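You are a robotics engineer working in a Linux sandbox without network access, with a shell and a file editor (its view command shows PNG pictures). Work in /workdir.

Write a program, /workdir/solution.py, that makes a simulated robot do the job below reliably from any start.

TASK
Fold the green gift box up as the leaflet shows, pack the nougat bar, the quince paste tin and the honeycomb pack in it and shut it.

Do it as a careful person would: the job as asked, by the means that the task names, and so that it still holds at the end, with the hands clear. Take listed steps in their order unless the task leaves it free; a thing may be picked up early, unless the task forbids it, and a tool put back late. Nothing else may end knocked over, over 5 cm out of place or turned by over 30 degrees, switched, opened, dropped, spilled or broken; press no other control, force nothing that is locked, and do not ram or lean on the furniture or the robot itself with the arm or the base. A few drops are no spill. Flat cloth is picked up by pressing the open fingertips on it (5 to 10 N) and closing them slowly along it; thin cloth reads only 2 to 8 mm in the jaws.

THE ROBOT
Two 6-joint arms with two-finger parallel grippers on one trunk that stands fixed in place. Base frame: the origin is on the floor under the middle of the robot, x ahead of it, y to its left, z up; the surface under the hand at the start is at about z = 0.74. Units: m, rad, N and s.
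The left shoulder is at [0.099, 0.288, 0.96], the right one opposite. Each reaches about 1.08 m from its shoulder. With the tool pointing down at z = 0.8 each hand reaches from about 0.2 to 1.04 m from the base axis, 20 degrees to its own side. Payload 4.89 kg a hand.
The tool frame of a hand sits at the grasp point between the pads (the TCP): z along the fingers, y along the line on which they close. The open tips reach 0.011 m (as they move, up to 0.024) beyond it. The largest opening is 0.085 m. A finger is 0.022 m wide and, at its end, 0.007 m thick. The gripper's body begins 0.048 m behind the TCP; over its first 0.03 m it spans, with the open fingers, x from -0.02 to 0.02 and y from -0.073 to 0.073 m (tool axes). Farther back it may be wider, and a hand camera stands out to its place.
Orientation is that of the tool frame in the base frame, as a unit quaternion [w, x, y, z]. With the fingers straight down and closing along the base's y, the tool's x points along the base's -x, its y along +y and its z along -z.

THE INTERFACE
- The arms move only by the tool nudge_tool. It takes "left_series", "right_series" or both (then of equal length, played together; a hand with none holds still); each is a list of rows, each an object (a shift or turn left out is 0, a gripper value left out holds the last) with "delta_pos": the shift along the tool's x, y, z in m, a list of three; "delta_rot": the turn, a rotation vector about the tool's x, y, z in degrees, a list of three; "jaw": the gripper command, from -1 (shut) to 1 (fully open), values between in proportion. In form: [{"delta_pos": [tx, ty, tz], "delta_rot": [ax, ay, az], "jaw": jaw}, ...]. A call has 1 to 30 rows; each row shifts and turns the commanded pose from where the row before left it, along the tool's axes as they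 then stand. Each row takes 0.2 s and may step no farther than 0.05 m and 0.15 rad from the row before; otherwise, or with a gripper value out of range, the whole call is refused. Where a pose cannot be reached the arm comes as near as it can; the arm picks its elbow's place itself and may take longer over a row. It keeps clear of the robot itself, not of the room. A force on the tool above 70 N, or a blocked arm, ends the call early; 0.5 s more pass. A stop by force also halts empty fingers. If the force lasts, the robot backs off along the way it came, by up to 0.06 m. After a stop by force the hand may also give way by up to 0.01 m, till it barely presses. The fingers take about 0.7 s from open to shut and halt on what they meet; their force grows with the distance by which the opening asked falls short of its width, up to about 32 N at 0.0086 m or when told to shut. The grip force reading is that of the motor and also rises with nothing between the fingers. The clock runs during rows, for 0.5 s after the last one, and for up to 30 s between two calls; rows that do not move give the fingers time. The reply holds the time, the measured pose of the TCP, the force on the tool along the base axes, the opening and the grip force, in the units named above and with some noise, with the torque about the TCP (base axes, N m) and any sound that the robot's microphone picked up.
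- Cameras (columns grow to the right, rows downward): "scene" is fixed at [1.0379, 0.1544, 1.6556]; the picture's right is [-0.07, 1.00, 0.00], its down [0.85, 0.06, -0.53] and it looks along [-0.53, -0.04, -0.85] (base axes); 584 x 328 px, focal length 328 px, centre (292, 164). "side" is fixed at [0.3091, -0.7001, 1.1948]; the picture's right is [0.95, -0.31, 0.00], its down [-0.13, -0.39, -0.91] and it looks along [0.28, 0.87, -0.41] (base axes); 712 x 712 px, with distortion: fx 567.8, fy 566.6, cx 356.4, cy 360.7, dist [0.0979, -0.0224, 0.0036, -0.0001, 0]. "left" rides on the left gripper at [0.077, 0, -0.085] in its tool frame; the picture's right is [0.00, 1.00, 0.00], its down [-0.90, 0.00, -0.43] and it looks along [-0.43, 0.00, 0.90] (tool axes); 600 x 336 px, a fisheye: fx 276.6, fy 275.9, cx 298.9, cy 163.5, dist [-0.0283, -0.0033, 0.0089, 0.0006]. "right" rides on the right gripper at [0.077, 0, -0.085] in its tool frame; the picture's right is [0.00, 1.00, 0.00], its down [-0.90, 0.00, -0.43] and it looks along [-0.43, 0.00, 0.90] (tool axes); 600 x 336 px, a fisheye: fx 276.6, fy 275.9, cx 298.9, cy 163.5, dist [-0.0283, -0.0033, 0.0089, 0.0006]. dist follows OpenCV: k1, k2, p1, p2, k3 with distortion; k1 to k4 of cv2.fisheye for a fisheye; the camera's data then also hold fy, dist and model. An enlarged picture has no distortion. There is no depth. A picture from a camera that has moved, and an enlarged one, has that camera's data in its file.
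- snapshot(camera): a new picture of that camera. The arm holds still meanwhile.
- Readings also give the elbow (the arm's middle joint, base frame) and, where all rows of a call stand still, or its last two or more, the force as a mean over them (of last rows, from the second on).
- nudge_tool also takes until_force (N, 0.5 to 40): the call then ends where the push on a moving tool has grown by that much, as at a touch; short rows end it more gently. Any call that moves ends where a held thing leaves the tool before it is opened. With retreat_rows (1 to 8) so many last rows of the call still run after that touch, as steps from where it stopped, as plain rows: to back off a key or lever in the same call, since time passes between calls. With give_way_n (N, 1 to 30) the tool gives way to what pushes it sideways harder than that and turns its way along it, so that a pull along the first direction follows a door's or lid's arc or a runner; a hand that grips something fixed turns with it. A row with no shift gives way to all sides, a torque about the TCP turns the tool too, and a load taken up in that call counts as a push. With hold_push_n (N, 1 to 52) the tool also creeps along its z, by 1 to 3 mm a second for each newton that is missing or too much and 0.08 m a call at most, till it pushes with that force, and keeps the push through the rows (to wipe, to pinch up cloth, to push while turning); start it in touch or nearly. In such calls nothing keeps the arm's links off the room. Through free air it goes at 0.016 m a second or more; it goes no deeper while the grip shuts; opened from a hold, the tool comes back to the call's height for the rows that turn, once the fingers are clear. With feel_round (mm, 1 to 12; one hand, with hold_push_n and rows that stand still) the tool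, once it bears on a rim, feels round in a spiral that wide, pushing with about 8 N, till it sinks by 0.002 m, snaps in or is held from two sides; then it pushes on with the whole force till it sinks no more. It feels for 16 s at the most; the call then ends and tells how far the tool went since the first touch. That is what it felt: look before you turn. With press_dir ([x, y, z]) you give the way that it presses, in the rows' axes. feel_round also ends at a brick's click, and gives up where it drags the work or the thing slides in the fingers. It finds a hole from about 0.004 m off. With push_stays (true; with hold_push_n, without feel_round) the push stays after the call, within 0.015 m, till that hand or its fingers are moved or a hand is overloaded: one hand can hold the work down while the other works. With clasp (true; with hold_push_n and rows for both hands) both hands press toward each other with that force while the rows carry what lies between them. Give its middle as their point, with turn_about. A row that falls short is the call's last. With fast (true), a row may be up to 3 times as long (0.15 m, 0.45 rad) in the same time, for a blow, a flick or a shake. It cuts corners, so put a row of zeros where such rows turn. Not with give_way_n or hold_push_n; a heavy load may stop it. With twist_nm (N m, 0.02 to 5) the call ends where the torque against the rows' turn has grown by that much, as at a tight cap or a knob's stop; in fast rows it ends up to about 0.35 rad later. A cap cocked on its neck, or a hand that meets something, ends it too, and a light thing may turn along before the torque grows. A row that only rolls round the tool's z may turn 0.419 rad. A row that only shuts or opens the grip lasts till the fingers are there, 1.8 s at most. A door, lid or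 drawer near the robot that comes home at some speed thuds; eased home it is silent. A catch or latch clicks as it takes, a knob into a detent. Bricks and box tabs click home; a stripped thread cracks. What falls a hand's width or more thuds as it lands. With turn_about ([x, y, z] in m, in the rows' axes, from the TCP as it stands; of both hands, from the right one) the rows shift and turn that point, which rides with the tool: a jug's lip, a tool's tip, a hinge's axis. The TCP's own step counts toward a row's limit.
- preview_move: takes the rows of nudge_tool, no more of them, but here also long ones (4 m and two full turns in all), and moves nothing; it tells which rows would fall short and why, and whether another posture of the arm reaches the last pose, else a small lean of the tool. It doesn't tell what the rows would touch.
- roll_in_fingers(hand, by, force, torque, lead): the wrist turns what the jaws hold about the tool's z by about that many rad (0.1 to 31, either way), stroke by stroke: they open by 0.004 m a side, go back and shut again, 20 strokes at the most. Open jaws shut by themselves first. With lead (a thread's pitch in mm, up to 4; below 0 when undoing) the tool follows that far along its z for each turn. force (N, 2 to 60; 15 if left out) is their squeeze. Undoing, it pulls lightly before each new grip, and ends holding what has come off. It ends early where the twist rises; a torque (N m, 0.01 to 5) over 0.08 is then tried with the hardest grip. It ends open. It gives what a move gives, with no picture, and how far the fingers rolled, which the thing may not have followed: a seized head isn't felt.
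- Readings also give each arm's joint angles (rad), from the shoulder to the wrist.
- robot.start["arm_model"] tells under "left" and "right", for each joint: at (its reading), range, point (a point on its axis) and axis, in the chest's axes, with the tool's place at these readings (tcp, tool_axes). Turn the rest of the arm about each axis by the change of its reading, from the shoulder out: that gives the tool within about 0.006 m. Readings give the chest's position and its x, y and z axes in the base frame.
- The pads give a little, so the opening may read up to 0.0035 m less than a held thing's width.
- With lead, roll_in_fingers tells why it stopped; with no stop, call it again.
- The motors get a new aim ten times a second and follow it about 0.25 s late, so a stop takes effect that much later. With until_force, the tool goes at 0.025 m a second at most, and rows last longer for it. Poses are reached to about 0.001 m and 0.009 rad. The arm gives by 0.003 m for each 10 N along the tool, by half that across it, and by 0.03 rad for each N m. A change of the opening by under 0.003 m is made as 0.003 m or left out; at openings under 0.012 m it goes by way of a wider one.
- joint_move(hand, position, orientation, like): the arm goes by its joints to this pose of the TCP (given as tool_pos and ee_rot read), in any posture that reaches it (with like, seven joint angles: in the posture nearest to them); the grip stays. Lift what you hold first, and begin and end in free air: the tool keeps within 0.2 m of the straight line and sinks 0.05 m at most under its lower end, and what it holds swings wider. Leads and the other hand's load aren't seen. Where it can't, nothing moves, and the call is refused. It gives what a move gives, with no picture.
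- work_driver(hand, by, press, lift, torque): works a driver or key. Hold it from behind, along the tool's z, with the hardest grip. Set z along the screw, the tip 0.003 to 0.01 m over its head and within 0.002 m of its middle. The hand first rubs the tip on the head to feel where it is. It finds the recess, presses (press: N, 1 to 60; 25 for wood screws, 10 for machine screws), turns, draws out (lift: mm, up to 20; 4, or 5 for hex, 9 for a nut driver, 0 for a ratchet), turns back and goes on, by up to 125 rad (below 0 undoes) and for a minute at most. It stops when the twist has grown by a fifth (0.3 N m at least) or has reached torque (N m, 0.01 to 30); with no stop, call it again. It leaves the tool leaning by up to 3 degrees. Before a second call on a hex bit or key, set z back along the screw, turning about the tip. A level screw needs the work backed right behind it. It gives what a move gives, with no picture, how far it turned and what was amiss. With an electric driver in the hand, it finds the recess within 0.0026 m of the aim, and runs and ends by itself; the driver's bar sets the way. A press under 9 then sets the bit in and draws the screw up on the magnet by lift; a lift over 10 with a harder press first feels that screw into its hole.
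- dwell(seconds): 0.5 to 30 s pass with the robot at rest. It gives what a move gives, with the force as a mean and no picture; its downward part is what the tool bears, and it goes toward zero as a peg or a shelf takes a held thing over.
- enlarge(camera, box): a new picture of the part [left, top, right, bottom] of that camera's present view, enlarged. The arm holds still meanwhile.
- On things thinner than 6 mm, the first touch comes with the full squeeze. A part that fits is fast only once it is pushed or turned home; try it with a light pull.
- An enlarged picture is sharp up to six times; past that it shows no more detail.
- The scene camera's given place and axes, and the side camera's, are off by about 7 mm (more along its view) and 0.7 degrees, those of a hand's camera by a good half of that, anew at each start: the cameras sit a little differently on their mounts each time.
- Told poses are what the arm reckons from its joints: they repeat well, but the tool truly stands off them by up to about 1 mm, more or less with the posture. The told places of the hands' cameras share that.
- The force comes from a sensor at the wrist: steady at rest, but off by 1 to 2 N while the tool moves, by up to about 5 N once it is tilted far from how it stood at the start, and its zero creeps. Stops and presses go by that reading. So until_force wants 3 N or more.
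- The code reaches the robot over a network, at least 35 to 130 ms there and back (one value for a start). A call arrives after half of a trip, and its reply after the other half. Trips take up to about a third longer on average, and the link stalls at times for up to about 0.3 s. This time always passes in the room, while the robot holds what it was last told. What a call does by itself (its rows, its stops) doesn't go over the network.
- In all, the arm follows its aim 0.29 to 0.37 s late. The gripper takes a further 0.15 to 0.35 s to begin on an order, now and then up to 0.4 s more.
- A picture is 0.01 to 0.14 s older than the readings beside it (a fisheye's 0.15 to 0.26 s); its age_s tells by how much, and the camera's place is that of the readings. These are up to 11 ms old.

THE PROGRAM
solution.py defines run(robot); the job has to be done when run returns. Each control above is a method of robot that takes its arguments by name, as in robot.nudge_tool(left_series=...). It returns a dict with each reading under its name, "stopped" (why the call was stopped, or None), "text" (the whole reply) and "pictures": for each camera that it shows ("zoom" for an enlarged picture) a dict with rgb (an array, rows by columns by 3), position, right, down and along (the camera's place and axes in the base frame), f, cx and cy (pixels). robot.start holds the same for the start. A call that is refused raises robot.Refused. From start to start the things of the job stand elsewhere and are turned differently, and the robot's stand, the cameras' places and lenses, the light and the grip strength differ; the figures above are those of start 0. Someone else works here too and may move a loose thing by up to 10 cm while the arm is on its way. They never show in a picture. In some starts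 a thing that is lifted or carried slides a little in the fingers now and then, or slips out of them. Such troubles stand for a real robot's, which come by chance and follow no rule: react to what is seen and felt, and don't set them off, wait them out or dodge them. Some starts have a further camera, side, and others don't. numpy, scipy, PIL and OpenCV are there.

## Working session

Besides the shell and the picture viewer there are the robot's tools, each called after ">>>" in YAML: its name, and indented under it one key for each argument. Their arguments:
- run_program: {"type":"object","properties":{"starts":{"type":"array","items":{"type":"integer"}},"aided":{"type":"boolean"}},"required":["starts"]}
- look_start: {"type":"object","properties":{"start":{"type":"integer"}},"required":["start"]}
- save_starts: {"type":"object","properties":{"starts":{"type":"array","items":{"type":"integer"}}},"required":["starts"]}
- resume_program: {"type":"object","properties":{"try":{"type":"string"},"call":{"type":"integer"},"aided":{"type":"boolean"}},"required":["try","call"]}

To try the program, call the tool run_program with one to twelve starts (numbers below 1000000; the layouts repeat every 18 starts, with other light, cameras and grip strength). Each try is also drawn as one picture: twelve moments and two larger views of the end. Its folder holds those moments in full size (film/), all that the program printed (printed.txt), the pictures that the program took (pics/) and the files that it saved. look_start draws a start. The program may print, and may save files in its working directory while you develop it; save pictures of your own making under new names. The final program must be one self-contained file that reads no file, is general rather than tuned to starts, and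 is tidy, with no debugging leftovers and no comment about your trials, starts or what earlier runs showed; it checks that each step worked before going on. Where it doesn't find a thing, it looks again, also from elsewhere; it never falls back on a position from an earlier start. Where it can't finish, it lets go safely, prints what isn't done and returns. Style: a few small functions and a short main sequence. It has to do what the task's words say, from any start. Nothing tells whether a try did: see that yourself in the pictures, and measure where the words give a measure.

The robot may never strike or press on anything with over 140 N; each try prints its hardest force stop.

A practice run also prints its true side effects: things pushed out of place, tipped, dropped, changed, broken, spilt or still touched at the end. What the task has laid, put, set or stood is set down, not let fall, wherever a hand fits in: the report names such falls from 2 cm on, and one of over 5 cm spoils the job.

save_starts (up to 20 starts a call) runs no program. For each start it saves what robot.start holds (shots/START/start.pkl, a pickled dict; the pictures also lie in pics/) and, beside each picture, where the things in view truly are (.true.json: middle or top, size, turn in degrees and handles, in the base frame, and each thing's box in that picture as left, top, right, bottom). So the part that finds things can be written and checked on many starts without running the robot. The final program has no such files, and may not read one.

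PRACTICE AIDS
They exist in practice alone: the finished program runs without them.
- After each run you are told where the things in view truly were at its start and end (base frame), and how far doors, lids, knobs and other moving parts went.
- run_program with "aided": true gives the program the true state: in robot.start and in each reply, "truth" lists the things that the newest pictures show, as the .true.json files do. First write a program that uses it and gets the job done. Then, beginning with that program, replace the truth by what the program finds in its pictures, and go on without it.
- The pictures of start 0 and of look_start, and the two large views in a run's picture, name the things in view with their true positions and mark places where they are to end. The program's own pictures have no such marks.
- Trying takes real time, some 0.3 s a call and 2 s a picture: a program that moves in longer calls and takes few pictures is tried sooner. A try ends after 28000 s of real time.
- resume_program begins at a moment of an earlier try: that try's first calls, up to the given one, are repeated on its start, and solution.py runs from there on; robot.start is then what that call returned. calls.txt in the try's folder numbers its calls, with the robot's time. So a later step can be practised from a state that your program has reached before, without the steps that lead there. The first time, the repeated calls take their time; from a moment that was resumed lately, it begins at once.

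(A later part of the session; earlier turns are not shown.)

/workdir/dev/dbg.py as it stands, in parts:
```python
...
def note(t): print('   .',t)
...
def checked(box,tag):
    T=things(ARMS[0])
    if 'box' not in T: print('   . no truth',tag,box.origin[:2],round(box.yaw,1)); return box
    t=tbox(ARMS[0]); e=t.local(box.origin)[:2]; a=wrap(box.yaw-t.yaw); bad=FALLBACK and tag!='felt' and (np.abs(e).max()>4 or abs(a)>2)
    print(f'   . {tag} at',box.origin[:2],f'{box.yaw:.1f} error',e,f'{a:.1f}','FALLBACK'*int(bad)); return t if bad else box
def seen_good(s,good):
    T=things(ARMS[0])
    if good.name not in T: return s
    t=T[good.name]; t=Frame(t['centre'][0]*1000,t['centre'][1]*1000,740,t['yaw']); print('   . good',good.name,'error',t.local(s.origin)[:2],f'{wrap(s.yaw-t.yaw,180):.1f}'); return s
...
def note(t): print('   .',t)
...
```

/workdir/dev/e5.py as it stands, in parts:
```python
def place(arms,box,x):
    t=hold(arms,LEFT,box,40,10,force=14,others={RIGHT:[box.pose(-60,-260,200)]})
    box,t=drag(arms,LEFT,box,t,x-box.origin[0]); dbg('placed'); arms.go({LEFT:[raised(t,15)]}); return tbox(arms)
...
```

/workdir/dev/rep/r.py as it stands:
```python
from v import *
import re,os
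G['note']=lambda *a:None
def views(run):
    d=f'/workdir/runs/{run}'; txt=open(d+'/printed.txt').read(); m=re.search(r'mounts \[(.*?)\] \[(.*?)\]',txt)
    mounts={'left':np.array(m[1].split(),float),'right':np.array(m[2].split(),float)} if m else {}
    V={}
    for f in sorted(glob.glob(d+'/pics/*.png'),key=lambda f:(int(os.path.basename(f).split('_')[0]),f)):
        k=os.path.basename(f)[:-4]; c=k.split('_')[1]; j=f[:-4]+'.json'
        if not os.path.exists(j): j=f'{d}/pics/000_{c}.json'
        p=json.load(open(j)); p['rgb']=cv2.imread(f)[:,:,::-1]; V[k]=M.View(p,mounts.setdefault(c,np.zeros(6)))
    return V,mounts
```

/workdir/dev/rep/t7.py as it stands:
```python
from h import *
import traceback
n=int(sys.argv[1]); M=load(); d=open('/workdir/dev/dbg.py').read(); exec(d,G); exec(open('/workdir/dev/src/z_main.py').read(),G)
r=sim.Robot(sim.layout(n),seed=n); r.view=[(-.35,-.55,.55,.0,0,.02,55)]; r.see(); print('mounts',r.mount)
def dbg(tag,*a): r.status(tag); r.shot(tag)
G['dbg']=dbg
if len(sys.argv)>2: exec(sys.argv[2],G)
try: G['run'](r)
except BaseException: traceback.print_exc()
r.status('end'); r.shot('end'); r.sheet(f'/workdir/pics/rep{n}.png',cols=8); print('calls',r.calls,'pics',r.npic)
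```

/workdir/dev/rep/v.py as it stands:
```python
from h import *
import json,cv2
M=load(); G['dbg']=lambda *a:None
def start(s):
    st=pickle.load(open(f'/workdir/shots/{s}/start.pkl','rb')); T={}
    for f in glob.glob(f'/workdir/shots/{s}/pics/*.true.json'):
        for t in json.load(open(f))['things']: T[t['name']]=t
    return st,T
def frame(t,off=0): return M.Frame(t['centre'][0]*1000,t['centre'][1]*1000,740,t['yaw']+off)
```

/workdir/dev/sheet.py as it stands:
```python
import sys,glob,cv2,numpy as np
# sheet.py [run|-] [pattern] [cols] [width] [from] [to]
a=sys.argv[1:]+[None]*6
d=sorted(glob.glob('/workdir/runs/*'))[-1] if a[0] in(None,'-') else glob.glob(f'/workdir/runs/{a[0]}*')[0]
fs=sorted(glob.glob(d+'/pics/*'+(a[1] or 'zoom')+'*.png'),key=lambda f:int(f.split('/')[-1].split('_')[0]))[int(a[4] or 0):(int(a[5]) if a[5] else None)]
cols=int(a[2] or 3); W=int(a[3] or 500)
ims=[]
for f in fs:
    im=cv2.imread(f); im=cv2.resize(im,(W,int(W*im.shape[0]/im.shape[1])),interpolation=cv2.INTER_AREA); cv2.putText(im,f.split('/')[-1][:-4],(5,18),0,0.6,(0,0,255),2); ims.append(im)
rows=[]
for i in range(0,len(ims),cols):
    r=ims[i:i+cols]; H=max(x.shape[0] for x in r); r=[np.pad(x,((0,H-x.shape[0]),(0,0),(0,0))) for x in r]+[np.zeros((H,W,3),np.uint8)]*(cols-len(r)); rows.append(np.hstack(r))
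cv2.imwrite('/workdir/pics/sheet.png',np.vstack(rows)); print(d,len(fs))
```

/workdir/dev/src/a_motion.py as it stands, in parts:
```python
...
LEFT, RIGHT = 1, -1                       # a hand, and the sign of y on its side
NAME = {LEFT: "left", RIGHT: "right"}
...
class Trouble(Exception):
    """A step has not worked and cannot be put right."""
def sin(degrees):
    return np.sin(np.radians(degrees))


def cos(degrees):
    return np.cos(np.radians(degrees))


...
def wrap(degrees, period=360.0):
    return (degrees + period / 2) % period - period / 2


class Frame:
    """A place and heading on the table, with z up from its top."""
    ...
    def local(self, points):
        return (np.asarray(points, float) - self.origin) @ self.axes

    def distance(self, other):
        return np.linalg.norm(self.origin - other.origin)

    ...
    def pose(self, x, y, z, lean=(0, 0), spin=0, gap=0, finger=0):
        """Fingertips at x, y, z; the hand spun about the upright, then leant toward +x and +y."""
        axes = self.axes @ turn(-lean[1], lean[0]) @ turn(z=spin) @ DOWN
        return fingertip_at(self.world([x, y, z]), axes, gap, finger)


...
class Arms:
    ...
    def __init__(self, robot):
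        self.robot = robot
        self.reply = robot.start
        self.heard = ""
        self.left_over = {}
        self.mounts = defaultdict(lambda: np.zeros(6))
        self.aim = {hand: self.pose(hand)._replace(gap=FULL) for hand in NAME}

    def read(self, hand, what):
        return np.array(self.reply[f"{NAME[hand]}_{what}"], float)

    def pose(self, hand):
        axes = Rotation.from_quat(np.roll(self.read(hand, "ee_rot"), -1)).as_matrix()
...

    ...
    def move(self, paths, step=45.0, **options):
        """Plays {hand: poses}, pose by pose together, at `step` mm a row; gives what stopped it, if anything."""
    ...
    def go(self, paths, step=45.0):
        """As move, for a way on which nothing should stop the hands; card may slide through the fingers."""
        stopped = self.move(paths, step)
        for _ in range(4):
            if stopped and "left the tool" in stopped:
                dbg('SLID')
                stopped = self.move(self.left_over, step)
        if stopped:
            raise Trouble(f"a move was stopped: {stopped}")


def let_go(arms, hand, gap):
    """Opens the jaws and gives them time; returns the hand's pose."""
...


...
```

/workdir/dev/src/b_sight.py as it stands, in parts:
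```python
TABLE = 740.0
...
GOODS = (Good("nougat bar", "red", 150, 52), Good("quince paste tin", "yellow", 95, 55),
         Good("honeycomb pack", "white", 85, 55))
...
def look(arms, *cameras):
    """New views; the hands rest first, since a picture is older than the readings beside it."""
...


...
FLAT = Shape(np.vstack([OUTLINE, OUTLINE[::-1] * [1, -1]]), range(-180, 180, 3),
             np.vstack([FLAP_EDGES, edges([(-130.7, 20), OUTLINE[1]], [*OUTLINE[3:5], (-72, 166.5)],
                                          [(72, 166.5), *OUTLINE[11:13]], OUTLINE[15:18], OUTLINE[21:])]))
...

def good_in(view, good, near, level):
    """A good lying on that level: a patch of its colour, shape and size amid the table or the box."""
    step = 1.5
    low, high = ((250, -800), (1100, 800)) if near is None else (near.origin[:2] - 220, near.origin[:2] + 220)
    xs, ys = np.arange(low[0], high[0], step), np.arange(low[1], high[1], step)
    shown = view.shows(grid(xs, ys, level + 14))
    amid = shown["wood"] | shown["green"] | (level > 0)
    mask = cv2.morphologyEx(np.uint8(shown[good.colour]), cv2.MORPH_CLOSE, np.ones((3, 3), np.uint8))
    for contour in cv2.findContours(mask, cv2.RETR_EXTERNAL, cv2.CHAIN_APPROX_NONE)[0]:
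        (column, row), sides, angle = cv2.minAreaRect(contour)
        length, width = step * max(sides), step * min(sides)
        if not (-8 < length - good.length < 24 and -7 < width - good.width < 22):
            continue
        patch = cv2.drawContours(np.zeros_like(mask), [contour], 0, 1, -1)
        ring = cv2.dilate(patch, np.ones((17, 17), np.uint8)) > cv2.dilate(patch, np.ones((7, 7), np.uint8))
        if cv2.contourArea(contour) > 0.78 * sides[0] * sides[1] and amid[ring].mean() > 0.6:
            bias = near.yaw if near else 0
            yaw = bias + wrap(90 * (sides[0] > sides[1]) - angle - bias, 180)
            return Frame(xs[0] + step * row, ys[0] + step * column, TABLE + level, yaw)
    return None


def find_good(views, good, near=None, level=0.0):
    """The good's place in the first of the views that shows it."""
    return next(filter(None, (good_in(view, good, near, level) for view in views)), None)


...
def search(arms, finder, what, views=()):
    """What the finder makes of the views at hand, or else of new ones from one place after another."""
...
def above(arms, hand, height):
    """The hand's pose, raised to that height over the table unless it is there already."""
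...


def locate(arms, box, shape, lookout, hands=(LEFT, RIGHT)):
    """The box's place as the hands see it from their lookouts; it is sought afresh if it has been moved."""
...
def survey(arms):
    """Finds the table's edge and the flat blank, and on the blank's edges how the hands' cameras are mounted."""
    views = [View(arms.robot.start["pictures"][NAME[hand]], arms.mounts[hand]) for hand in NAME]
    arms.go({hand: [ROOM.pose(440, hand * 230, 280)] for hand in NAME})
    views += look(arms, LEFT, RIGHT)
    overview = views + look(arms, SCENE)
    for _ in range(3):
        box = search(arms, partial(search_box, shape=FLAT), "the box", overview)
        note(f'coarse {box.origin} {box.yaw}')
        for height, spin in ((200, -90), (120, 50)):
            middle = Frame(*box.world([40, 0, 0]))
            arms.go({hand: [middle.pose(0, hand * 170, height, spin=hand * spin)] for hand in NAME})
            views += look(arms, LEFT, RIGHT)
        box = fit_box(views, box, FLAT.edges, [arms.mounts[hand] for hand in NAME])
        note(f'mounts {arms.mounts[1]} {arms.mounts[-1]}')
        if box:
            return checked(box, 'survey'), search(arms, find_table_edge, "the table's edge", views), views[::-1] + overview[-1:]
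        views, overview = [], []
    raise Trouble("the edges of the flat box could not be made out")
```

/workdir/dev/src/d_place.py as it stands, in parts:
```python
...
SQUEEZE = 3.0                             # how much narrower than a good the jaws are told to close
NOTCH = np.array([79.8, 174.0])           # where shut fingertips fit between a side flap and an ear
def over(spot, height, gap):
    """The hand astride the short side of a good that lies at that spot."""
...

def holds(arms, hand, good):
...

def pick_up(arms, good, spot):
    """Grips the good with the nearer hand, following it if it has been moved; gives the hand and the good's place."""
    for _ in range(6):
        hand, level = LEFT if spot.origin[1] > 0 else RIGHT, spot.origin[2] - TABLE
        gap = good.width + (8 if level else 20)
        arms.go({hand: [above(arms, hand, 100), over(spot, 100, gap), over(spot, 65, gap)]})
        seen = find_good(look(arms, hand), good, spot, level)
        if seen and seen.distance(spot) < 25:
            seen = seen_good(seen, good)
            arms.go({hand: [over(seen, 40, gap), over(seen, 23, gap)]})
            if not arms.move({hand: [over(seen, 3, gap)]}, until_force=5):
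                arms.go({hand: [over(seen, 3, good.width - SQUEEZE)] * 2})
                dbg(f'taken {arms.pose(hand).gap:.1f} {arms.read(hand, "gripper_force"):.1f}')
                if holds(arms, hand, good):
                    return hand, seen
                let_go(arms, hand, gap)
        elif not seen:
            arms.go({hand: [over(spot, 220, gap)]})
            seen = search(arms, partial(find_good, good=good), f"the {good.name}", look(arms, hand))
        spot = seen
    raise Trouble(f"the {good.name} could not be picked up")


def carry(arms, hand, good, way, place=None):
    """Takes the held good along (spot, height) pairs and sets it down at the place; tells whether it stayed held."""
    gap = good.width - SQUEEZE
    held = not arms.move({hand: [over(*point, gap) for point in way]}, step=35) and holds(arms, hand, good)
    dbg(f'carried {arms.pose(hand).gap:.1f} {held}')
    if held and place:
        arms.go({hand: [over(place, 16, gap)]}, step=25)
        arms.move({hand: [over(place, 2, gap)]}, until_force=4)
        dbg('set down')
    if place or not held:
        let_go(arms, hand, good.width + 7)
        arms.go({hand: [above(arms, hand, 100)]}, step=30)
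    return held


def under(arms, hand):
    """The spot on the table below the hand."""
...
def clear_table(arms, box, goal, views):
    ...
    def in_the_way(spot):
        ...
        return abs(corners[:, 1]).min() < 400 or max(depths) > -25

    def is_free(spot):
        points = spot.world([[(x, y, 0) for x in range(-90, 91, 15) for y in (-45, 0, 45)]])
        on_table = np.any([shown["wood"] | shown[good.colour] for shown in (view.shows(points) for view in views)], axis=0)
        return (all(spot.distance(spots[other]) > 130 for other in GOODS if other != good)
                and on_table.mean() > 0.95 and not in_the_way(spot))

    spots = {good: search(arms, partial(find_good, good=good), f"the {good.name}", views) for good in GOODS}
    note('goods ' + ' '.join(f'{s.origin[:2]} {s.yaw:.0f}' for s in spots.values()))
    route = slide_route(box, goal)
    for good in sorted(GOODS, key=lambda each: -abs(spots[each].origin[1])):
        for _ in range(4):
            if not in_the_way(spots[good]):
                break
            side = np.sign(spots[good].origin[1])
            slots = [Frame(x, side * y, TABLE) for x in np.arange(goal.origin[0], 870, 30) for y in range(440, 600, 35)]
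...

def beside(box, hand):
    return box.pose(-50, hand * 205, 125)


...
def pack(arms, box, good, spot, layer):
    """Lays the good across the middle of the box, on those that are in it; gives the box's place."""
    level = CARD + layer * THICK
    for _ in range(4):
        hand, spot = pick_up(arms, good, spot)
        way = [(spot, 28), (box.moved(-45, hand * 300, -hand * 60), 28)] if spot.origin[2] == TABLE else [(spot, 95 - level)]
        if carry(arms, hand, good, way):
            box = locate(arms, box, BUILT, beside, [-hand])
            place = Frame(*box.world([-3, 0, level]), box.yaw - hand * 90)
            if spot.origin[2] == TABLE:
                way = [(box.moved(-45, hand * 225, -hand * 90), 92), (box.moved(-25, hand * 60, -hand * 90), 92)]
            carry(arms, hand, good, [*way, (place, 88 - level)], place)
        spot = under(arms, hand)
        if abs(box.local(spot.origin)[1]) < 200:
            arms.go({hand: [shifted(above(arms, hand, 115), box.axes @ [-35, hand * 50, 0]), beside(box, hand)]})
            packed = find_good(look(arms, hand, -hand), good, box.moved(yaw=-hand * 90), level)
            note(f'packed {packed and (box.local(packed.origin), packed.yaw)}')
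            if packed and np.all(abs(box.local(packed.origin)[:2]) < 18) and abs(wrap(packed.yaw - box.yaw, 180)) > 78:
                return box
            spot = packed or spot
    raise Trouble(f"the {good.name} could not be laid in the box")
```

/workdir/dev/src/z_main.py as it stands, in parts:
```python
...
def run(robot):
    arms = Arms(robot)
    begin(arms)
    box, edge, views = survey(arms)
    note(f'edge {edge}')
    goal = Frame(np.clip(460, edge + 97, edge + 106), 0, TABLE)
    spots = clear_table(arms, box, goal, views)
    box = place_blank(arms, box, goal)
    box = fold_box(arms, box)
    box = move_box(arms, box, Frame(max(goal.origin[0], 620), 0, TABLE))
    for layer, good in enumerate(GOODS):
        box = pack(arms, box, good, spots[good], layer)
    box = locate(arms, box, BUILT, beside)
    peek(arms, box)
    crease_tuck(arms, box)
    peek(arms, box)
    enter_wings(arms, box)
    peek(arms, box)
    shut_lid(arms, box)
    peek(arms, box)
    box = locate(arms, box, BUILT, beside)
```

```bash
cd /workdir/dev/rep; cat > v4.py <<'E'
from r import *
for s in (0,2,9,13,14,5):
    V,m=views(f'015_start{s}'); st,T=start(s); K=[k for k in V if 'side' not in k][:12]
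    for g in M.GOODS:
        t=frame(T[g.name]); o=''; t0=time.time()
        for k in K:
            r=M.find_good([V[k]],g); o+=f' {k[1:5]}:'+('-' if r is None else f'{np.linalg.norm(t.local(r.origin)[:2]):.0f}')
        print(s,g.colour,o,f'{time.time()-t0:.1f}s')
E
python3 v4.py; cd ..; python3 sheet.py 015_start0 '_[lr]' 3 600 0 12
```

```text
0 red  00_l:- 00_r:1 00_s:9 03_l:- 04_r:2 07_s:10 11_l:- 12_r:- 16_l:- 17_r:- 20_l:- 21_r:1 0.5s
0 yellow  00_l:- 00_r:- 00_s:11 03_l:6 04_r:- 07_s:11 11_l:- 12_r:- 16_l:- 17_r:- 20_l:6 21_r:- 0.5s
0 white  00_l:- 00_r:- 00_s:- 03_l:3 04_r:- 07_s:- 11_l:- 12_r:- 16_l:- 17_r:- 20_l:- 21_r:- 0.5s
2 red  00_l:- 00_r:- 00_s:- 03_l:- 04_r:2 06_s:- 09_l:- 10_r:- 14_l:- 15_r:5 19_r:3 32_l:- 0.4s
2 yellow  00_l:- 00_r:- 00_s:9 03_l:1 04_r:6 06_s:9 09_l:- 10_r:- 14_l:7 15_r:- 19_r:- 32_l:- 0.4s
2 white  00_l:2 00_r:- 00_s:6 03_l:3 04_r:6 06_s:7 09_l:- 10_r:- 14_l:- 15_r:- 19_r:- 32_l:1 0.4s
9 red  00_l:- 00_r:3 00_s:8 03_l:- 04_r:6 06_s:7 09_l:- 10_r:- 14_l:- 15_r:- 19_l:- 33_l:- 0.4s
9 yellow  00_l:1 00_r:- 00_s:9 03_l:2 04_r:6 06_s:9 09_l:- 10_r:- 14_l:3 15_r:- 19_l:- 33_l:1 0.4s
9 white  00_l:1 00_r:- 00_s:12 03_l:2 04_r:8 06_s:- 09_l:- 10_r:- 14_l:8 15_r:- 19_l:1 33_l:- 0.4s
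13 red  00_l:- 00_r:- 00_s:- 03_l:- 04_r:- 06_s:- 09_l:- 10_r:- 14_l:- 15_r:- 19_l:- 20_r:- 0.4s
13 yellow  00_l:1 00_r:6 00_s:9 03_l:1 04_r:8 06_s:9 09_l:- 10_r:- 14_l:4 15_r:- 19_l:2 20_r:7 0.4s
13 white  00_l:4 00_r:8 00_s:6 03_l:- 04_r:9 06_s:6 09_l:- 10_r:- 14_l:- 15_r:- 19_l:- 20_r:10 0.3s
14 red  00_l:- 00_r:- 00_s:18 03_l:- 04_r:- 06_s:18 09_l:- 11_r:- 15_l:- 16_r:- 20_r:1 33_l:- 0.4s
14 yellow  00_l:1 00_r:4 00_s:- 03_l:4 04_r:- 06_s:31 09_l:- 11_r:- 15_l:5 16_r:- 20_r:- 33_l:- 0.4s
14 white  00_l:5 00_r:12 00_s:- 03_l:- 04_r:19 06_s:21 09_l:- 11_r:- 15_l:- 16_r:- 20_r:- 33_l:- 0.4s
5 red  00_l:- 00_r:3 00_s:17 03_l:- 04_r:5 06_s:16 09_l:- 10_r:- 14_l:- 15_r:- 19_r:2 33_l:- 0.4s
5 yellow  00_l:1 00_r:- 00_s:24 03_l:1 04_r:5 06_s:23 09_l:0 10_r:- 14_l:1 15_r:- 19_r:- 33_l:- 0.4s
5 white  00_l:1 00_r:- 00_s:17 03_l:- 04_r:6 06_s:17 09_l:- 10_r:- 14_l:- 15_r:- 19_r:- 33_l:1 0.4s
/workdir/runs/015_start0 12
```

View /workdir/pics/sheet.png

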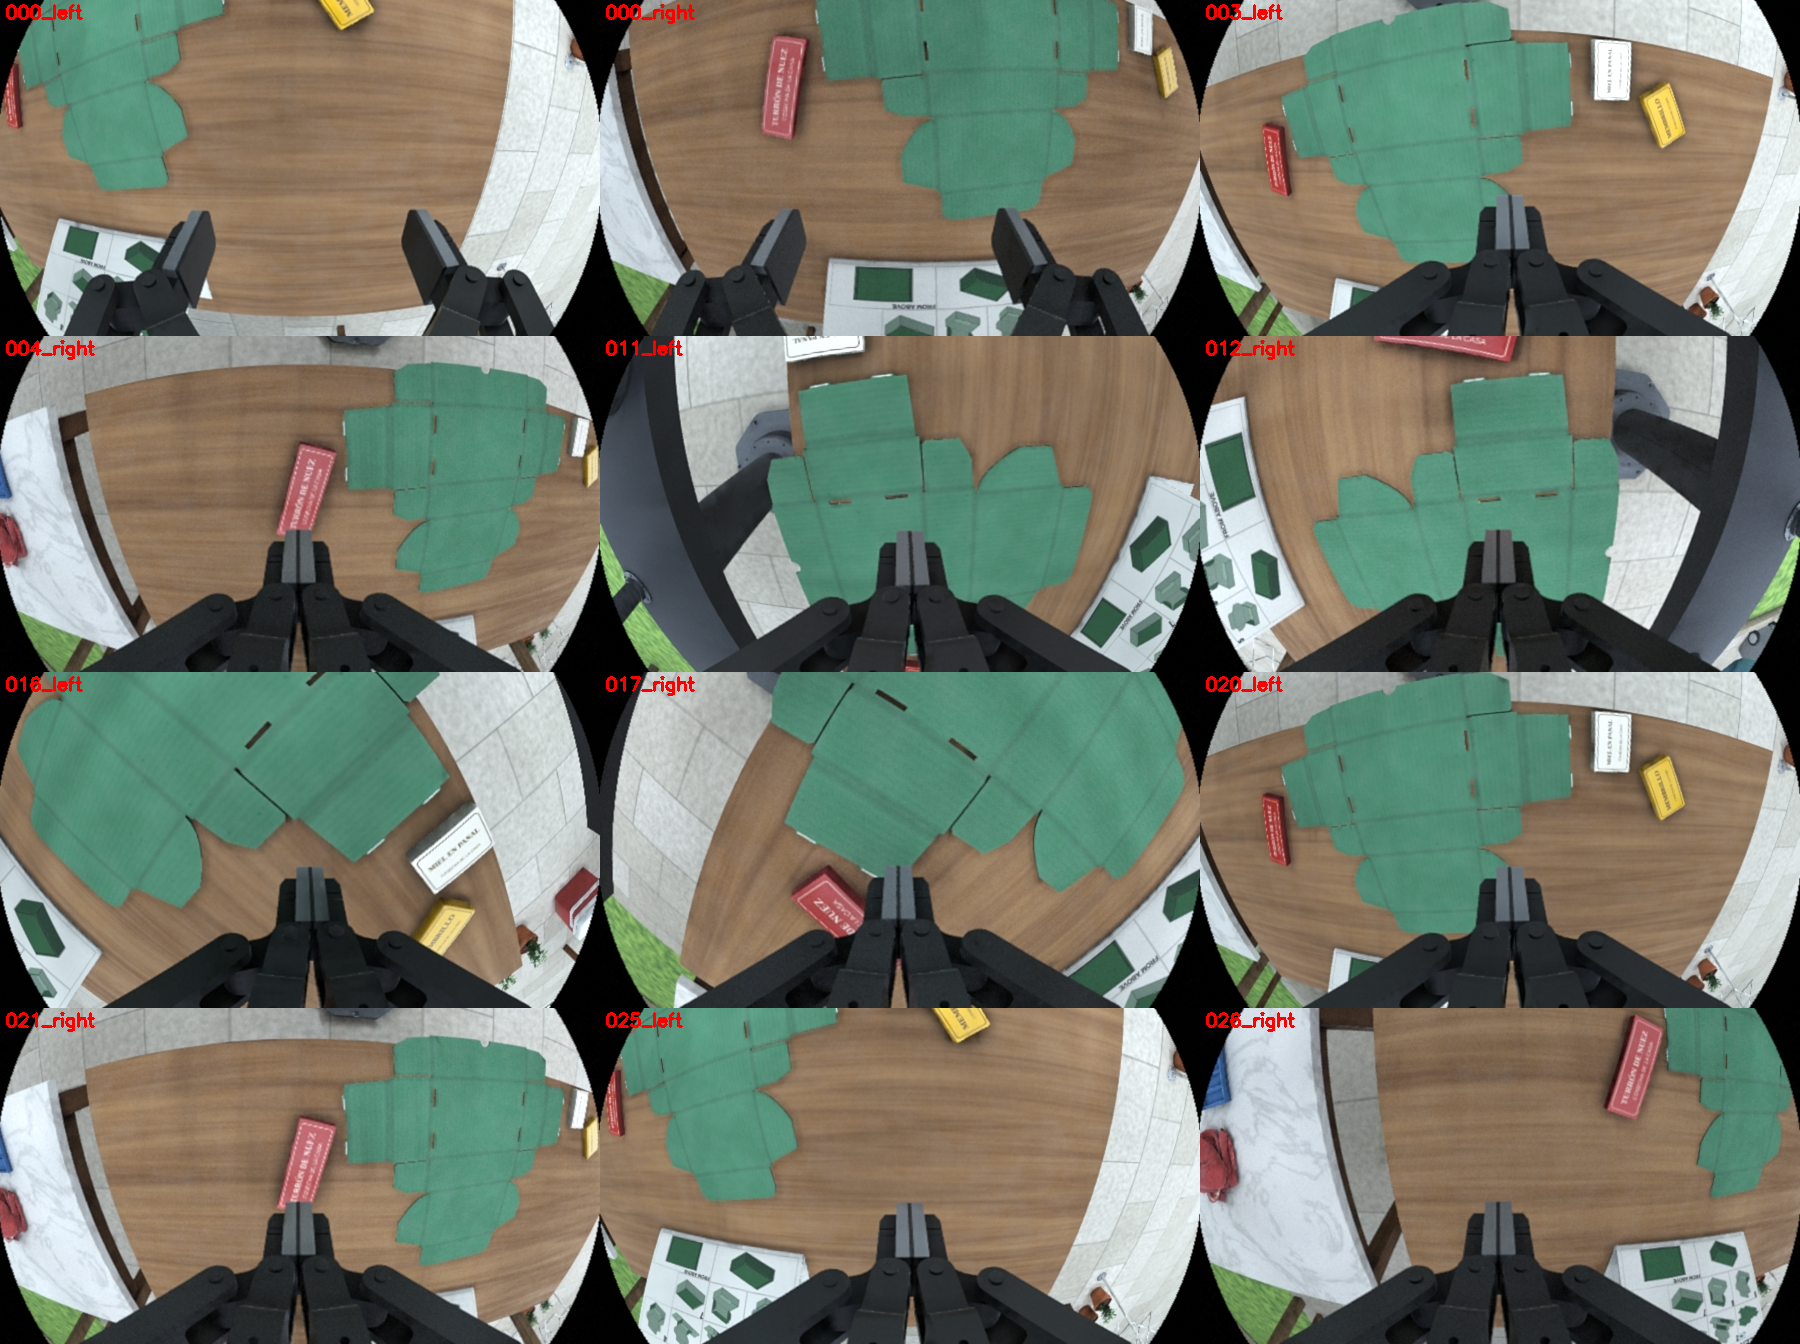

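```bash
cd /workdir/dev/src; python3 - <<'E'
s=open('d_place.py').read()
a=s.index('def pick_up'); b=s.index('def carry')
s=s[:a]+'''def sight(arms, good, spot):
    """Brings the nearer hand over the good, following it if it has been moved; gives the hand and the good's place."""
    for _ in range(5):
        hand, level = LEFT if spot.origin[1] > 0 else RIGHT, spot.origin[2] - TABLE
        arms.go({hand: [above(arms, hand, 100), over(spot, 100, good.width + 20), over(spot, 65, good.width + 20)]})
        seen = find_good(look(arms, hand), good, arms.edge, spot, level)
        if seen and seen.distance(spot) < 25:
            return hand, seen_good(seen, good)
        if not seen:
            arms.go({hand: [over(spot, 220, good.width + 20)]})
            seen = search(arms, partial(find_good, good=good, edge=arms.edge), f"the {good.name}", look(arms, hand))
        spot = seen
    raise Trouble(f"the {good.name} could not be made out")


def grip(arms, hand, good, spot):
    """Comes down on the sighted good and grips it; tells whether it is held."""
    gap = good.width + (8 if spot.origin[2] > TABLE else 20)
    arms.go({hand: [over(spot, 40, gap), over(spot, 23, gap)]})
    if arms.move({hand: [over(spot, 3, gap)]}, until_force=5):
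        return False
    arms.go({hand: [over(spot, 3, good.width - SQUEEZE)] * 2})
    dbg(f'taken {arms.pose(hand).gap:.1f} {arms.read(hand, "gripper_force"):.1f}')
    return holds(arms, hand, good) or not let_go(arms, hand, gap)


'''+s[b:]
s=s.replace('''    return holds(arms, hand, good) or not let_go(arms, hand, gap)
''','''    if holds(arms, hand, good):
        return True
    let_go(arms, hand, gap)
    return False
''')
a=s.index('    spots = {good: search'); b=s.index('def beside')
s=s[:a]+'''    spots = {good: search(arms, partial(find_good, good=good, edge=arms.edge), f"the {good.name}", views) for good in GOODS}
    note('goods ' + ' '.join(f'{s.origin[:2]} {s.yaw:.0f}' for s in spots.values()))
    route = shift_route(box, goal)
    for good in sorted(GOODS, key=lambda each: -abs(spots[each].origin[1])):
        doubtful = in_the_way(spots[good])
        for _ in range(5 * doubtful):
            hand, spot = sight(arms, good, spots[good])
            spots[good] = spot
            if not in_the_way(spot):
                break
            slots = [Frame(x, hand * y, TABLE) for x in np.arange(goal.origin[0], 870, 30) for y in range(440, 600, 35)]
            slot = next(filter(is_free, sorted(slots, key=spot.distance)), None)
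            if not slot:
                raise Trouble(f"there is no room to lay the {good.name} aside")
            if grip(arms, hand, good, spot) and carry(arms, hand, good, [(spot, 28), (slot, 28)], slot):
                spots[good] = slot
                break
            spots[good] = under(arms, hand)
    return spots


def shift_route(box, goal):
    return [Frame(*point, box.yaw) for point in np.linspace(box.origin, goal.origin, 2 + int(box.distance(goal) / 30))]


def next_slide(box, goal, edge):
    """The left hand's notch that lets the blank be turned farthest toward the goal, and the blank's places on the way."""
    def overhang(notch, yaw):
        return edge + abs(notch[0] * cos(yaw) - notch[1] * sin(yaw))

    options = []
    for notch in NOTCH * [(-1, 1), (1, 1), (1, -1), (-1, -1)]:
        bearing = wrap(box.yaw + np.degrees(np.arctan2(notch[1], notch[0])))
        if 20 <= bearing <= 160:
            options.append((notch, np.clip(wrap(goal.yaw - box.yaw), max(20 - bearing, -90), min(160 - bearing, 90))))
    notch, turning = max(options, key=lambda option: (box.origin[0] > overhang(option[0], box.yaw) + 8, abs(option[1])))
    # The fingertips stay over the table, or they would catch on its edge.
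    turns = [Frame(max(goal.origin[0], overhang(notch, yaw) + 15), 0, TABLE, yaw)
             for yaw in box.yaw + np.linspace(0, turning, 2 + int(abs(turning) / 7))]
    return notch, shift_route(box, turns[0]) + turns[1:]


def place_blank(arms, box, goal):
    """With fingertips in two opposite notches of its edge, slides the blank till it lies at the goal."""
    def in_notch(place, hand, out=10, z=110):
        return place.pose(*hand * (notch + out * np.sign(notch)), z, spin=spin)

    for _ in range(8):
        notch, route = next_slide(box, goal, arms.edge)
        spin = -180 * round((box.yaw + route[-1].yaw) / 360)
        box = locate(arms, box, FLAT, in_notch)
        if box.distance(goal) < 6 and abs(wrap(box.yaw - goal.yaw)) < 2:
            return box
        if box.distance(route[0]) < 15 and abs(wrap(box.yaw - route[0].yaw)) < 5:
            arms.go({hand: [in_notch(box, hand, z=12)] for hand in NAME})
            arms.go({hand: [in_notch(box, hand, z=0.5), in_notch(box, hand, 0, 0.5)] for hand in NAME}, step=7)
            dbg('caged')
            if not arms.move({hand: [in_notch(place, hand, 0, 0.5) for place in route[1:]] for hand in NAME}):
                box = route[-1]
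                dbg('slid')
                arms.go({hand: [in_notch(box, hand, 4, 1), in_notch(box, hand, 8, 25)] for hand in NAME})
    raise Trouble("the flat box could not be slid to the table's edge")


'''+s[b:]
s=s.replace('''        hand, spot = pick_up(arms, good, spot)
        way = [(spot, 28),''','''        hand, spot = sight(arms, good, spot)
        way = [(spot, 28),''').replace("        if carry(arms, hand, good, way):","        if grip(arms, hand, good, spot) and carry(arms, hand, good, way):").replace("    for _ in range(4):\n        hand, spot = sight","    for _ in range(5):\n        hand, spot = sight")
s=s.replace("find_good(look(arms, hand, -hand), good, box.moved","find_good(look(arms, hand, -hand), good, arms.edge, box.moved")
open('d_place.py','w').write(s)
s=open('b_sight.py').read()
s=s.replace("def good_in(view, good, near, level):","def good_in(view, good, edge, near, level):").replace("xs, ys = np.arange(low[0], high[0], step)","xs, ys = np.arange(max(low[0], edge + 3), high[0], step)")
s=s.replace("def find_good(views, good, near=None","def find_good(views, good, edge, near=None").replace("good_in(view, good, near, level) for","good_in(view, good, edge, near, level) for")
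s=s.replace('''            return checked(box, 'survey'), search(arms, find_table_edge, "the table's edge", views), views[::-1] + overview[-1:]''','''            arms.edge = search(arms, find_table_edge, "the table's edge", views)
            return checked(box, 'survey'), views[::-1] + overview[-1:]''')
open('b_sight.py','w').write(s)
s=open('a_motion.py').read()
s=s.replace('''        self.mounts = defaultdict(lambda: np.zeros(6))
''','''        self.mounts = defaultdict(lambda: np.zeros(6))     # what each camera's place and axes are off by
        self.edge = None                                   # the x of the table's near edge
''')
open('a_motion.py','w').write(s)
s=open('z_main.py').read()
s=s.replace("box, edge, views = survey(arms)\n    note(f'edge {edge}')","box, views = survey(arms)\n    note(f'edge {arms.edge}')").replace("edge + 97, edge + 106","arms.edge + 97, arms.edge + 106")
open('z_main.py','w').write(s)
E
cd ../rep; sed -i 's/M.find_good(\[V\[k\]\],g)/M.find_good([V[k]],g,{0:350,2:404,9:402,13:554,14:504,5:403}[s])/' v4.py; python3 v4.py | grep white; for n in 0 2 13 14 9 12; do python3 t7.py $n "fold_box=None" 2>&1 | grep -E "^\[.*(slid|caged)|WARN|leaflet|Error|Trouble|locate|table" | cut -c1-200 | tail -n 9; echo; done
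```

```text
0 white  00_l:- 00_r:- 00_s:- 03_l:2 04_r:- 07_s:- 11_l:- 12_r:- 16_l:- 17_r:- 20_l:3 21_r:- 0.4s
2 white  00_l:2 00_r:- 00_s:6 03_l:3 04_r:6 06_s:7 09_l:- 10_r:- 14_l:- 15_r:- 19_r:- 32_l:2 0.3s
9 white  00_l:1 00_r:- 00_s:12 03_l:2 04_r:8 06_s:- 09_l:- 10_r:- 14_l:8 15_r:- 19_l:2 33_l:- 0.4s
13 white  00_l:4 00_r:9 00_s:6 03_l:- 04_r:9 06_s:6 09_l:- 10_r:- 14_l:- 15_r:- 19_l:- 20_r:10 0.2s
14 white  00_l:5 00_r:12 00_s:- 03_l:- 04_r:19 06_s:21 09_l:- 11_r:- 15_l:- 16_r:- 20_r:- 33_l:- 0.3s
5 white  00_l:1 00_r:- 00_s:17 03_l:- 04_r:6 06_s:17 09_l:- 10_r:- 14_l:- 15_r:- 19_r:- 33_l:1 0.3s
TypeError: 'NoneType' object is not callable
   . locate at [449.7  82.3] 5.9 error [-0.2  0.3] -0.1 
[41s] caged |  | box [0.45, 0.082, 0.7415] 6.0 0.0
[42s] slid |  | box [0.4568, -0.0001, 0.7415] 0.0 0.0
   . locate at [456.6  -0.1] 0.1 error [-0.2  0. ] 0.1 

TypeError: 'NoneType' object is not callable
   . locate at [668.  -49.2] -117.1 error [0.2 0.1] -0.1 
[52s] caged |  | box [0.668, -0.049, 0.7415] -117.0 0.0
[54s] slid |  | box [0.6057, -0.0, 0.7415] -85.2 0.0
   . locate at [605.5  -0. ] -85.1 error [ 0.  -0.2] 0.1 
[64s] caged |  | box [0.6057, -0.0, 0.7415] -85.2 0.0
[67s] slid |  | box [0.5094, -0.0, 0.7415] -0.1 0.0
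   . locate at [509.1  -0.3] -0.0 error [-0.3 -0.3] 0.1 

   . locate at [743.1  36.9] -113.1 error [0.1 0.2] -0.1 
[50s] caged |  | box [0.743, 0.037, 0.7415] -113.0 0.0
[52s] slid |  | box [0.7459, -0.0, 0.7415] -85.1 0.0
     WARN {'reach right': (np.float64(0.122), [0.926, -0.065, 0.764], [0.24, 1.58, 0.03, 1.44, 1.57, -1.41])}
   . locate at [745.7  -0.1] -85.0 error [ 0.  -0.2] 0.1 
[61s] caged |  | box [0.7459, -0.0, 0.7415] -85.1 0.0
     WARN {'reach right': (np.float64(0.124), [0.918, -0.074, 0.864], [0.24, 1.47, 0.03, 1.31, 1.57, -1.27]), 'reach left': (np.float64(0.004), [0.922, 0.105, 0.841], [0.2, 1.41, 0.03, 1.44, 1.57, -1.
[64s] slid |  | box [0.6494, 0.0, 0.7415] -0.2 0.0
   . locate at [649.2  -0.3] -0.1 error [-0.2 -0.3] 0.1 

TypeError: 'NoneType' object is not callable
   . locate at [673.9 150.9] 29.1 error [-0.1  0. ] 0.1 
[29s] caged |  | box [0.674, 0.151, 0.7415] 29.0 0.0
[32s] slid |  | box [0.587, 0.0003, 0.7415] -0.1 0.0
   . locate at [586.8   0.2] -0.0 error [-0.2 -0.1] 0.1 

TypeError: 'NoneType' object is not callable
   . locate at [625.1 -91. ] 56.9 error [ 0.1 -0.1] -0.1 
[43s] caged |  | box [0.625, -0.091, 0.7415] 57.0 0.0
[46s] slid |  | box [0.4994, 0.0, 0.7415] 0.2 0.0
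   . locate at [499.2  -0.4] 0.2 error [-0.2 -0.4] 0.0 

TypeError: 'NoneType' object is not callable
   . locate at [732. -90.] 76.9 error [ 0. -0.] -0.1 
[52s] caged |  | box [0.732, -0.09, 0.7415] 77.0 0.0
[56s] slid |  | box [0.6287, -0.0, 0.7415] -0.1 0.0
   . locate at [628.6  -0.4] -0.0 error [-0.1 -0.4] 0.1 
```

```bash
cd /workdir; ls; wc -l dev/src/*.py dev/dbg.py; cat dev/src/a_motion.py
```

```text
__pycache__
dev
pics
runs
shots
solution.py
start0
  205 dev/src/a_motion.py
  251 dev/src/b_sight.py
  192 dev/src/c_fold.py
  185 dev/src/d_place.py
   93 dev/src/e_lid.py
   46 dev/src/z_main.py
   51 dev/dbg.py
 1023 total
import re
from collections import defaultdict, namedtuple
from functools import partial

import cv2
import numpy as np
from scipy.optimize import least_squares
from scipy.spatial.transform import Rotation

LEFT, RIGHT = 1, -1                       # a hand, and the sign of y on its side
NAME = {LEFT: "left", RIGHT: "right"}
DOWN = np.diag([-1.0, 1.0, -1.0])         # fingers down, closing along y
TIP = 23.3                                # shut fingertips beyond the TCP
FULL = 85.0                               # largest opening
GIVE_ALONG, GIVE_ACROSS = 0.37, 0.18      # the arm's give in mm per newton

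Pose = namedtuple("Pose", "tip axes gap")


class Trouble(Exception):
    """A step has not worked and cannot be put right."""


def sin(degrees):
    return np.sin(np.radians(degrees))


def cos(degrees):
    return np.cos(np.radians(degrees))


def turn(x=0.0, y=0.0, z=0.0):
    """The matrix of a rotation vector given in degrees."""
    return Rotation.from_rotvec([x, y, z], degrees=True).as_matrix()


def wrap(degrees, period=360.0):
    return (degrees + period / 2) % period - period / 2


class Frame:
    """A place and heading on the table, with z up from its top."""

    def __init__(self, x, y, z, yaw=0.0):
        self.origin = np.array([x, y, z], float)
        self.yaw = yaw
        self.axes = turn(z=yaw)

    def world(self, points):
        return self.origin + np.asarray(points, float) @ self.axes.T

    def local(self, points):
        return (np.asarray(points, float) - self.origin) @ self.axes

    def distance(self, other):
        return np.linalg.norm(self.origin - other.origin)

    def moved(self, x=0.0, y=0.0, yaw=0.0):
        return Frame(*self.world([x, y, 0]), self.yaw + yaw)

    def pose(self, x, y, z, lean=(0, 0), spin=0, gap=0, finger=0):
        """Fingertips at x, y, z; the hand spun about the upright, then leant toward +x and +y."""
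        axes = self.axes @ turn(-lean[1], lean[0]) @ turn(z=spin) @ DOWN
        return fingertip_at(self.world([x, y, z]), axes, gap, finger)


def fingertip_at(point, axes, gap, finger):
    """The pose with the point between the fingertips, or at the one on the +1 or -1 side of the tool's y."""
    reach = np.sqrt(57.5 ** 2 - (gap / 2 - 5.65) ** 2) - 34
    return Pose(point - axes @ [0, finger * (gap / 2 + 2.5), reach - TIP], axes, gap)


def shifted(pose, by):
    return pose._replace(tip=pose.tip + by)


def raised(pose, height):
    return shifted(pose, np.array([0, 0, height]))


def backed(pose, distance):
    return shifted(pose, -distance * pose.axes[:, 2])


def swung(pose, point, axis, degrees):
    """The pose turned about a line."""
    matrix = turn(*degrees * np.asarray(axis))
    return Pose(point + matrix @ (pose.tip - point), matrix @ pose.axes, pose.gap)


def opened(pose, gap):
    return pose._replace(gap=gap)


class Arms:
    """Moves both hands through lists of poses and keeps the newest readings."""

    def __init__(self, robot):
        self.robot = robot
        self.reply = robot.start
        self.heard = ""
        self.left_over = {}
        self.mounts = defaultdict(lambda: np.zeros(6))     # what each camera's place and axes are off by
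        self.edge = None                                   # the x of the table's near edge
        self.aim = {hand: self.pose(hand)._replace(gap=FULL) for hand in NAME}

    def read(self, hand, what):
        return np.array(self.reply[f"{NAME[hand]}_{what}"], float)

    def pose(self, hand):
        axes = Rotation.from_quat(np.roll(self.read(hand, "ee_rot"), -1)).as_matrix()
        tip = 1000 * self.read(hand, "tool_pos") + TIP * axes[:, 2]
        return Pose(tip, axes, 1000 * float(self.read(hand, "width")))

    def force(self, hand):
        return self.read(hand, "mean force" if f"{NAME[hand]}_mean force" in self.reply else "force")

    def call(self, control, **arguments):
        self.reply = getattr(self.robot, control)(**arguments)
        self.heard += self.reply["text"]
        return self.reply

    def wait(self, seconds=0.5):
        self.call("dwell", seconds=seconds)

    def move(self, paths, step=45.0, **options):
        """Plays {hand: poses}, pose by pose together, at `step` mm a row; gives what stopped it, if anything."""
        tracks = {hand: [self.aim[hand]] for hand in paths}
        for index in range(max(map(len, paths.values()))):
            goals = {hand: path[min(index, len(path) - 1)] for hand, path in paths.items()}
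            count = max(rows_needed(tracks[hand][-1], goals[hand], step) for hand in paths)
            for hand, goal in goals.items():
                start = tracks[hand][-1]
                tracks[hand] += [between(start, goal, k / count) for k in range(1, count + 1)]
        series = {NAME[hand] + "_series": list(map(row, track[:30], track[1:31])) for hand, track in tracks.items()}
        stopped = self.call("nudge_tool", **series, **options)["stopped"]
        done = int(re.search(r"row (\d+)", stopped)[1]) if stopped and "row " in stopped else 30
        for hand, track in tracks.items():
            self.settle(hand, track[:done + 1][-1], stopped)
        self.left_over = {hand: track[done + 1:] or track[-1:] for hand, track in tracks.items()}
        if stopped:
            for hand in set(NAME) - set(paths):
                self.left_over[hand] = [self.aim[hand]]
                self.settle(hand, self.aim[hand], stopped)
        if stopped or len(track) <= 31:
            return stopped
        return self.move(self.left_over, 48, **options)

    def settle(self, hand, aim, stopped):
        """Rows are relative, so the aim of a free or stopped hand is tied to its reading again."""
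        now = self.pose(hand)
        if stopped or np.linalg.norm(self.force(hand)) < 6:
            if not stopped and np.linalg.norm(now.tip - aim.tip) > 5: dbg('OFF ' + NAME[hand] + str(now.tip - aim.tip) + self.reply['text'][:300])
            off = stopped or np.linalg.norm(turn_between(aim, now)) > 2
            aim = Pose(now.tip, now.axes if off else aim.axes, aim.gap)
        self.aim[hand] = aim

    def go(self, paths, step=45.0):
        """As move, for a way on which nothing should stop the hands; card may slide through the fingers."""
        stopped = self.move(paths, step)
        for _ in range(4):
            if stopped and "left the tool" in stopped:
                dbg('SLID')
                stopped = self.move(self.left_over, step)
        if stopped:
            raise Trouble(f"a move was stopped: {stopped}")


def let_go(arms, hand, gap):
    """Opens the jaws and gives them time; returns the hand's pose."""
    loose = opened(arms.aim[hand], gap)
    arms.go({hand: [loose] * 3})
    return loose


def centre(pose):
    return pose.tip - TIP * pose.axes[:, 2]


def turn_between(a, b):
    return Rotation.from_matrix(a.axes.T @ b.axes).as_rotvec(degrees=True)


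def between(a, b, share):
    return Pose(a.tip + share * (b.tip - a.tip), a.axes @ turn(*share * turn_between(a, b)),
                a.gap + share * (b.gap - a.gap))


def rows_needed(a, b, step):
    return int(np.ceil(max(1, np.linalg.norm(b.tip - a.tip) / step, np.linalg.norm(turn_between(a, b)) / 8.4)))


def row(a, b):
    return {"delta_pos": (a.axes.T @ (centre(b) - centre(a)) / 1000).tolist(),
            "delta_rot": turn_between(a, b).tolist(),
            "jaw": float(np.clip(2 * b.gap / FULL - 1, -1, 1))}


def pressing(pose, newtons):
    """The aim at which fingertips that touch at `pose` press straight down with that force."""
    along = pose.axes[:, 2]
    load = np.array([0, 0, -newtons])
    return shifted(pose, GIVE_ACROSS * load + (GIVE_ALONG - GIVE_ACROSS) * along * (along @ load))
```

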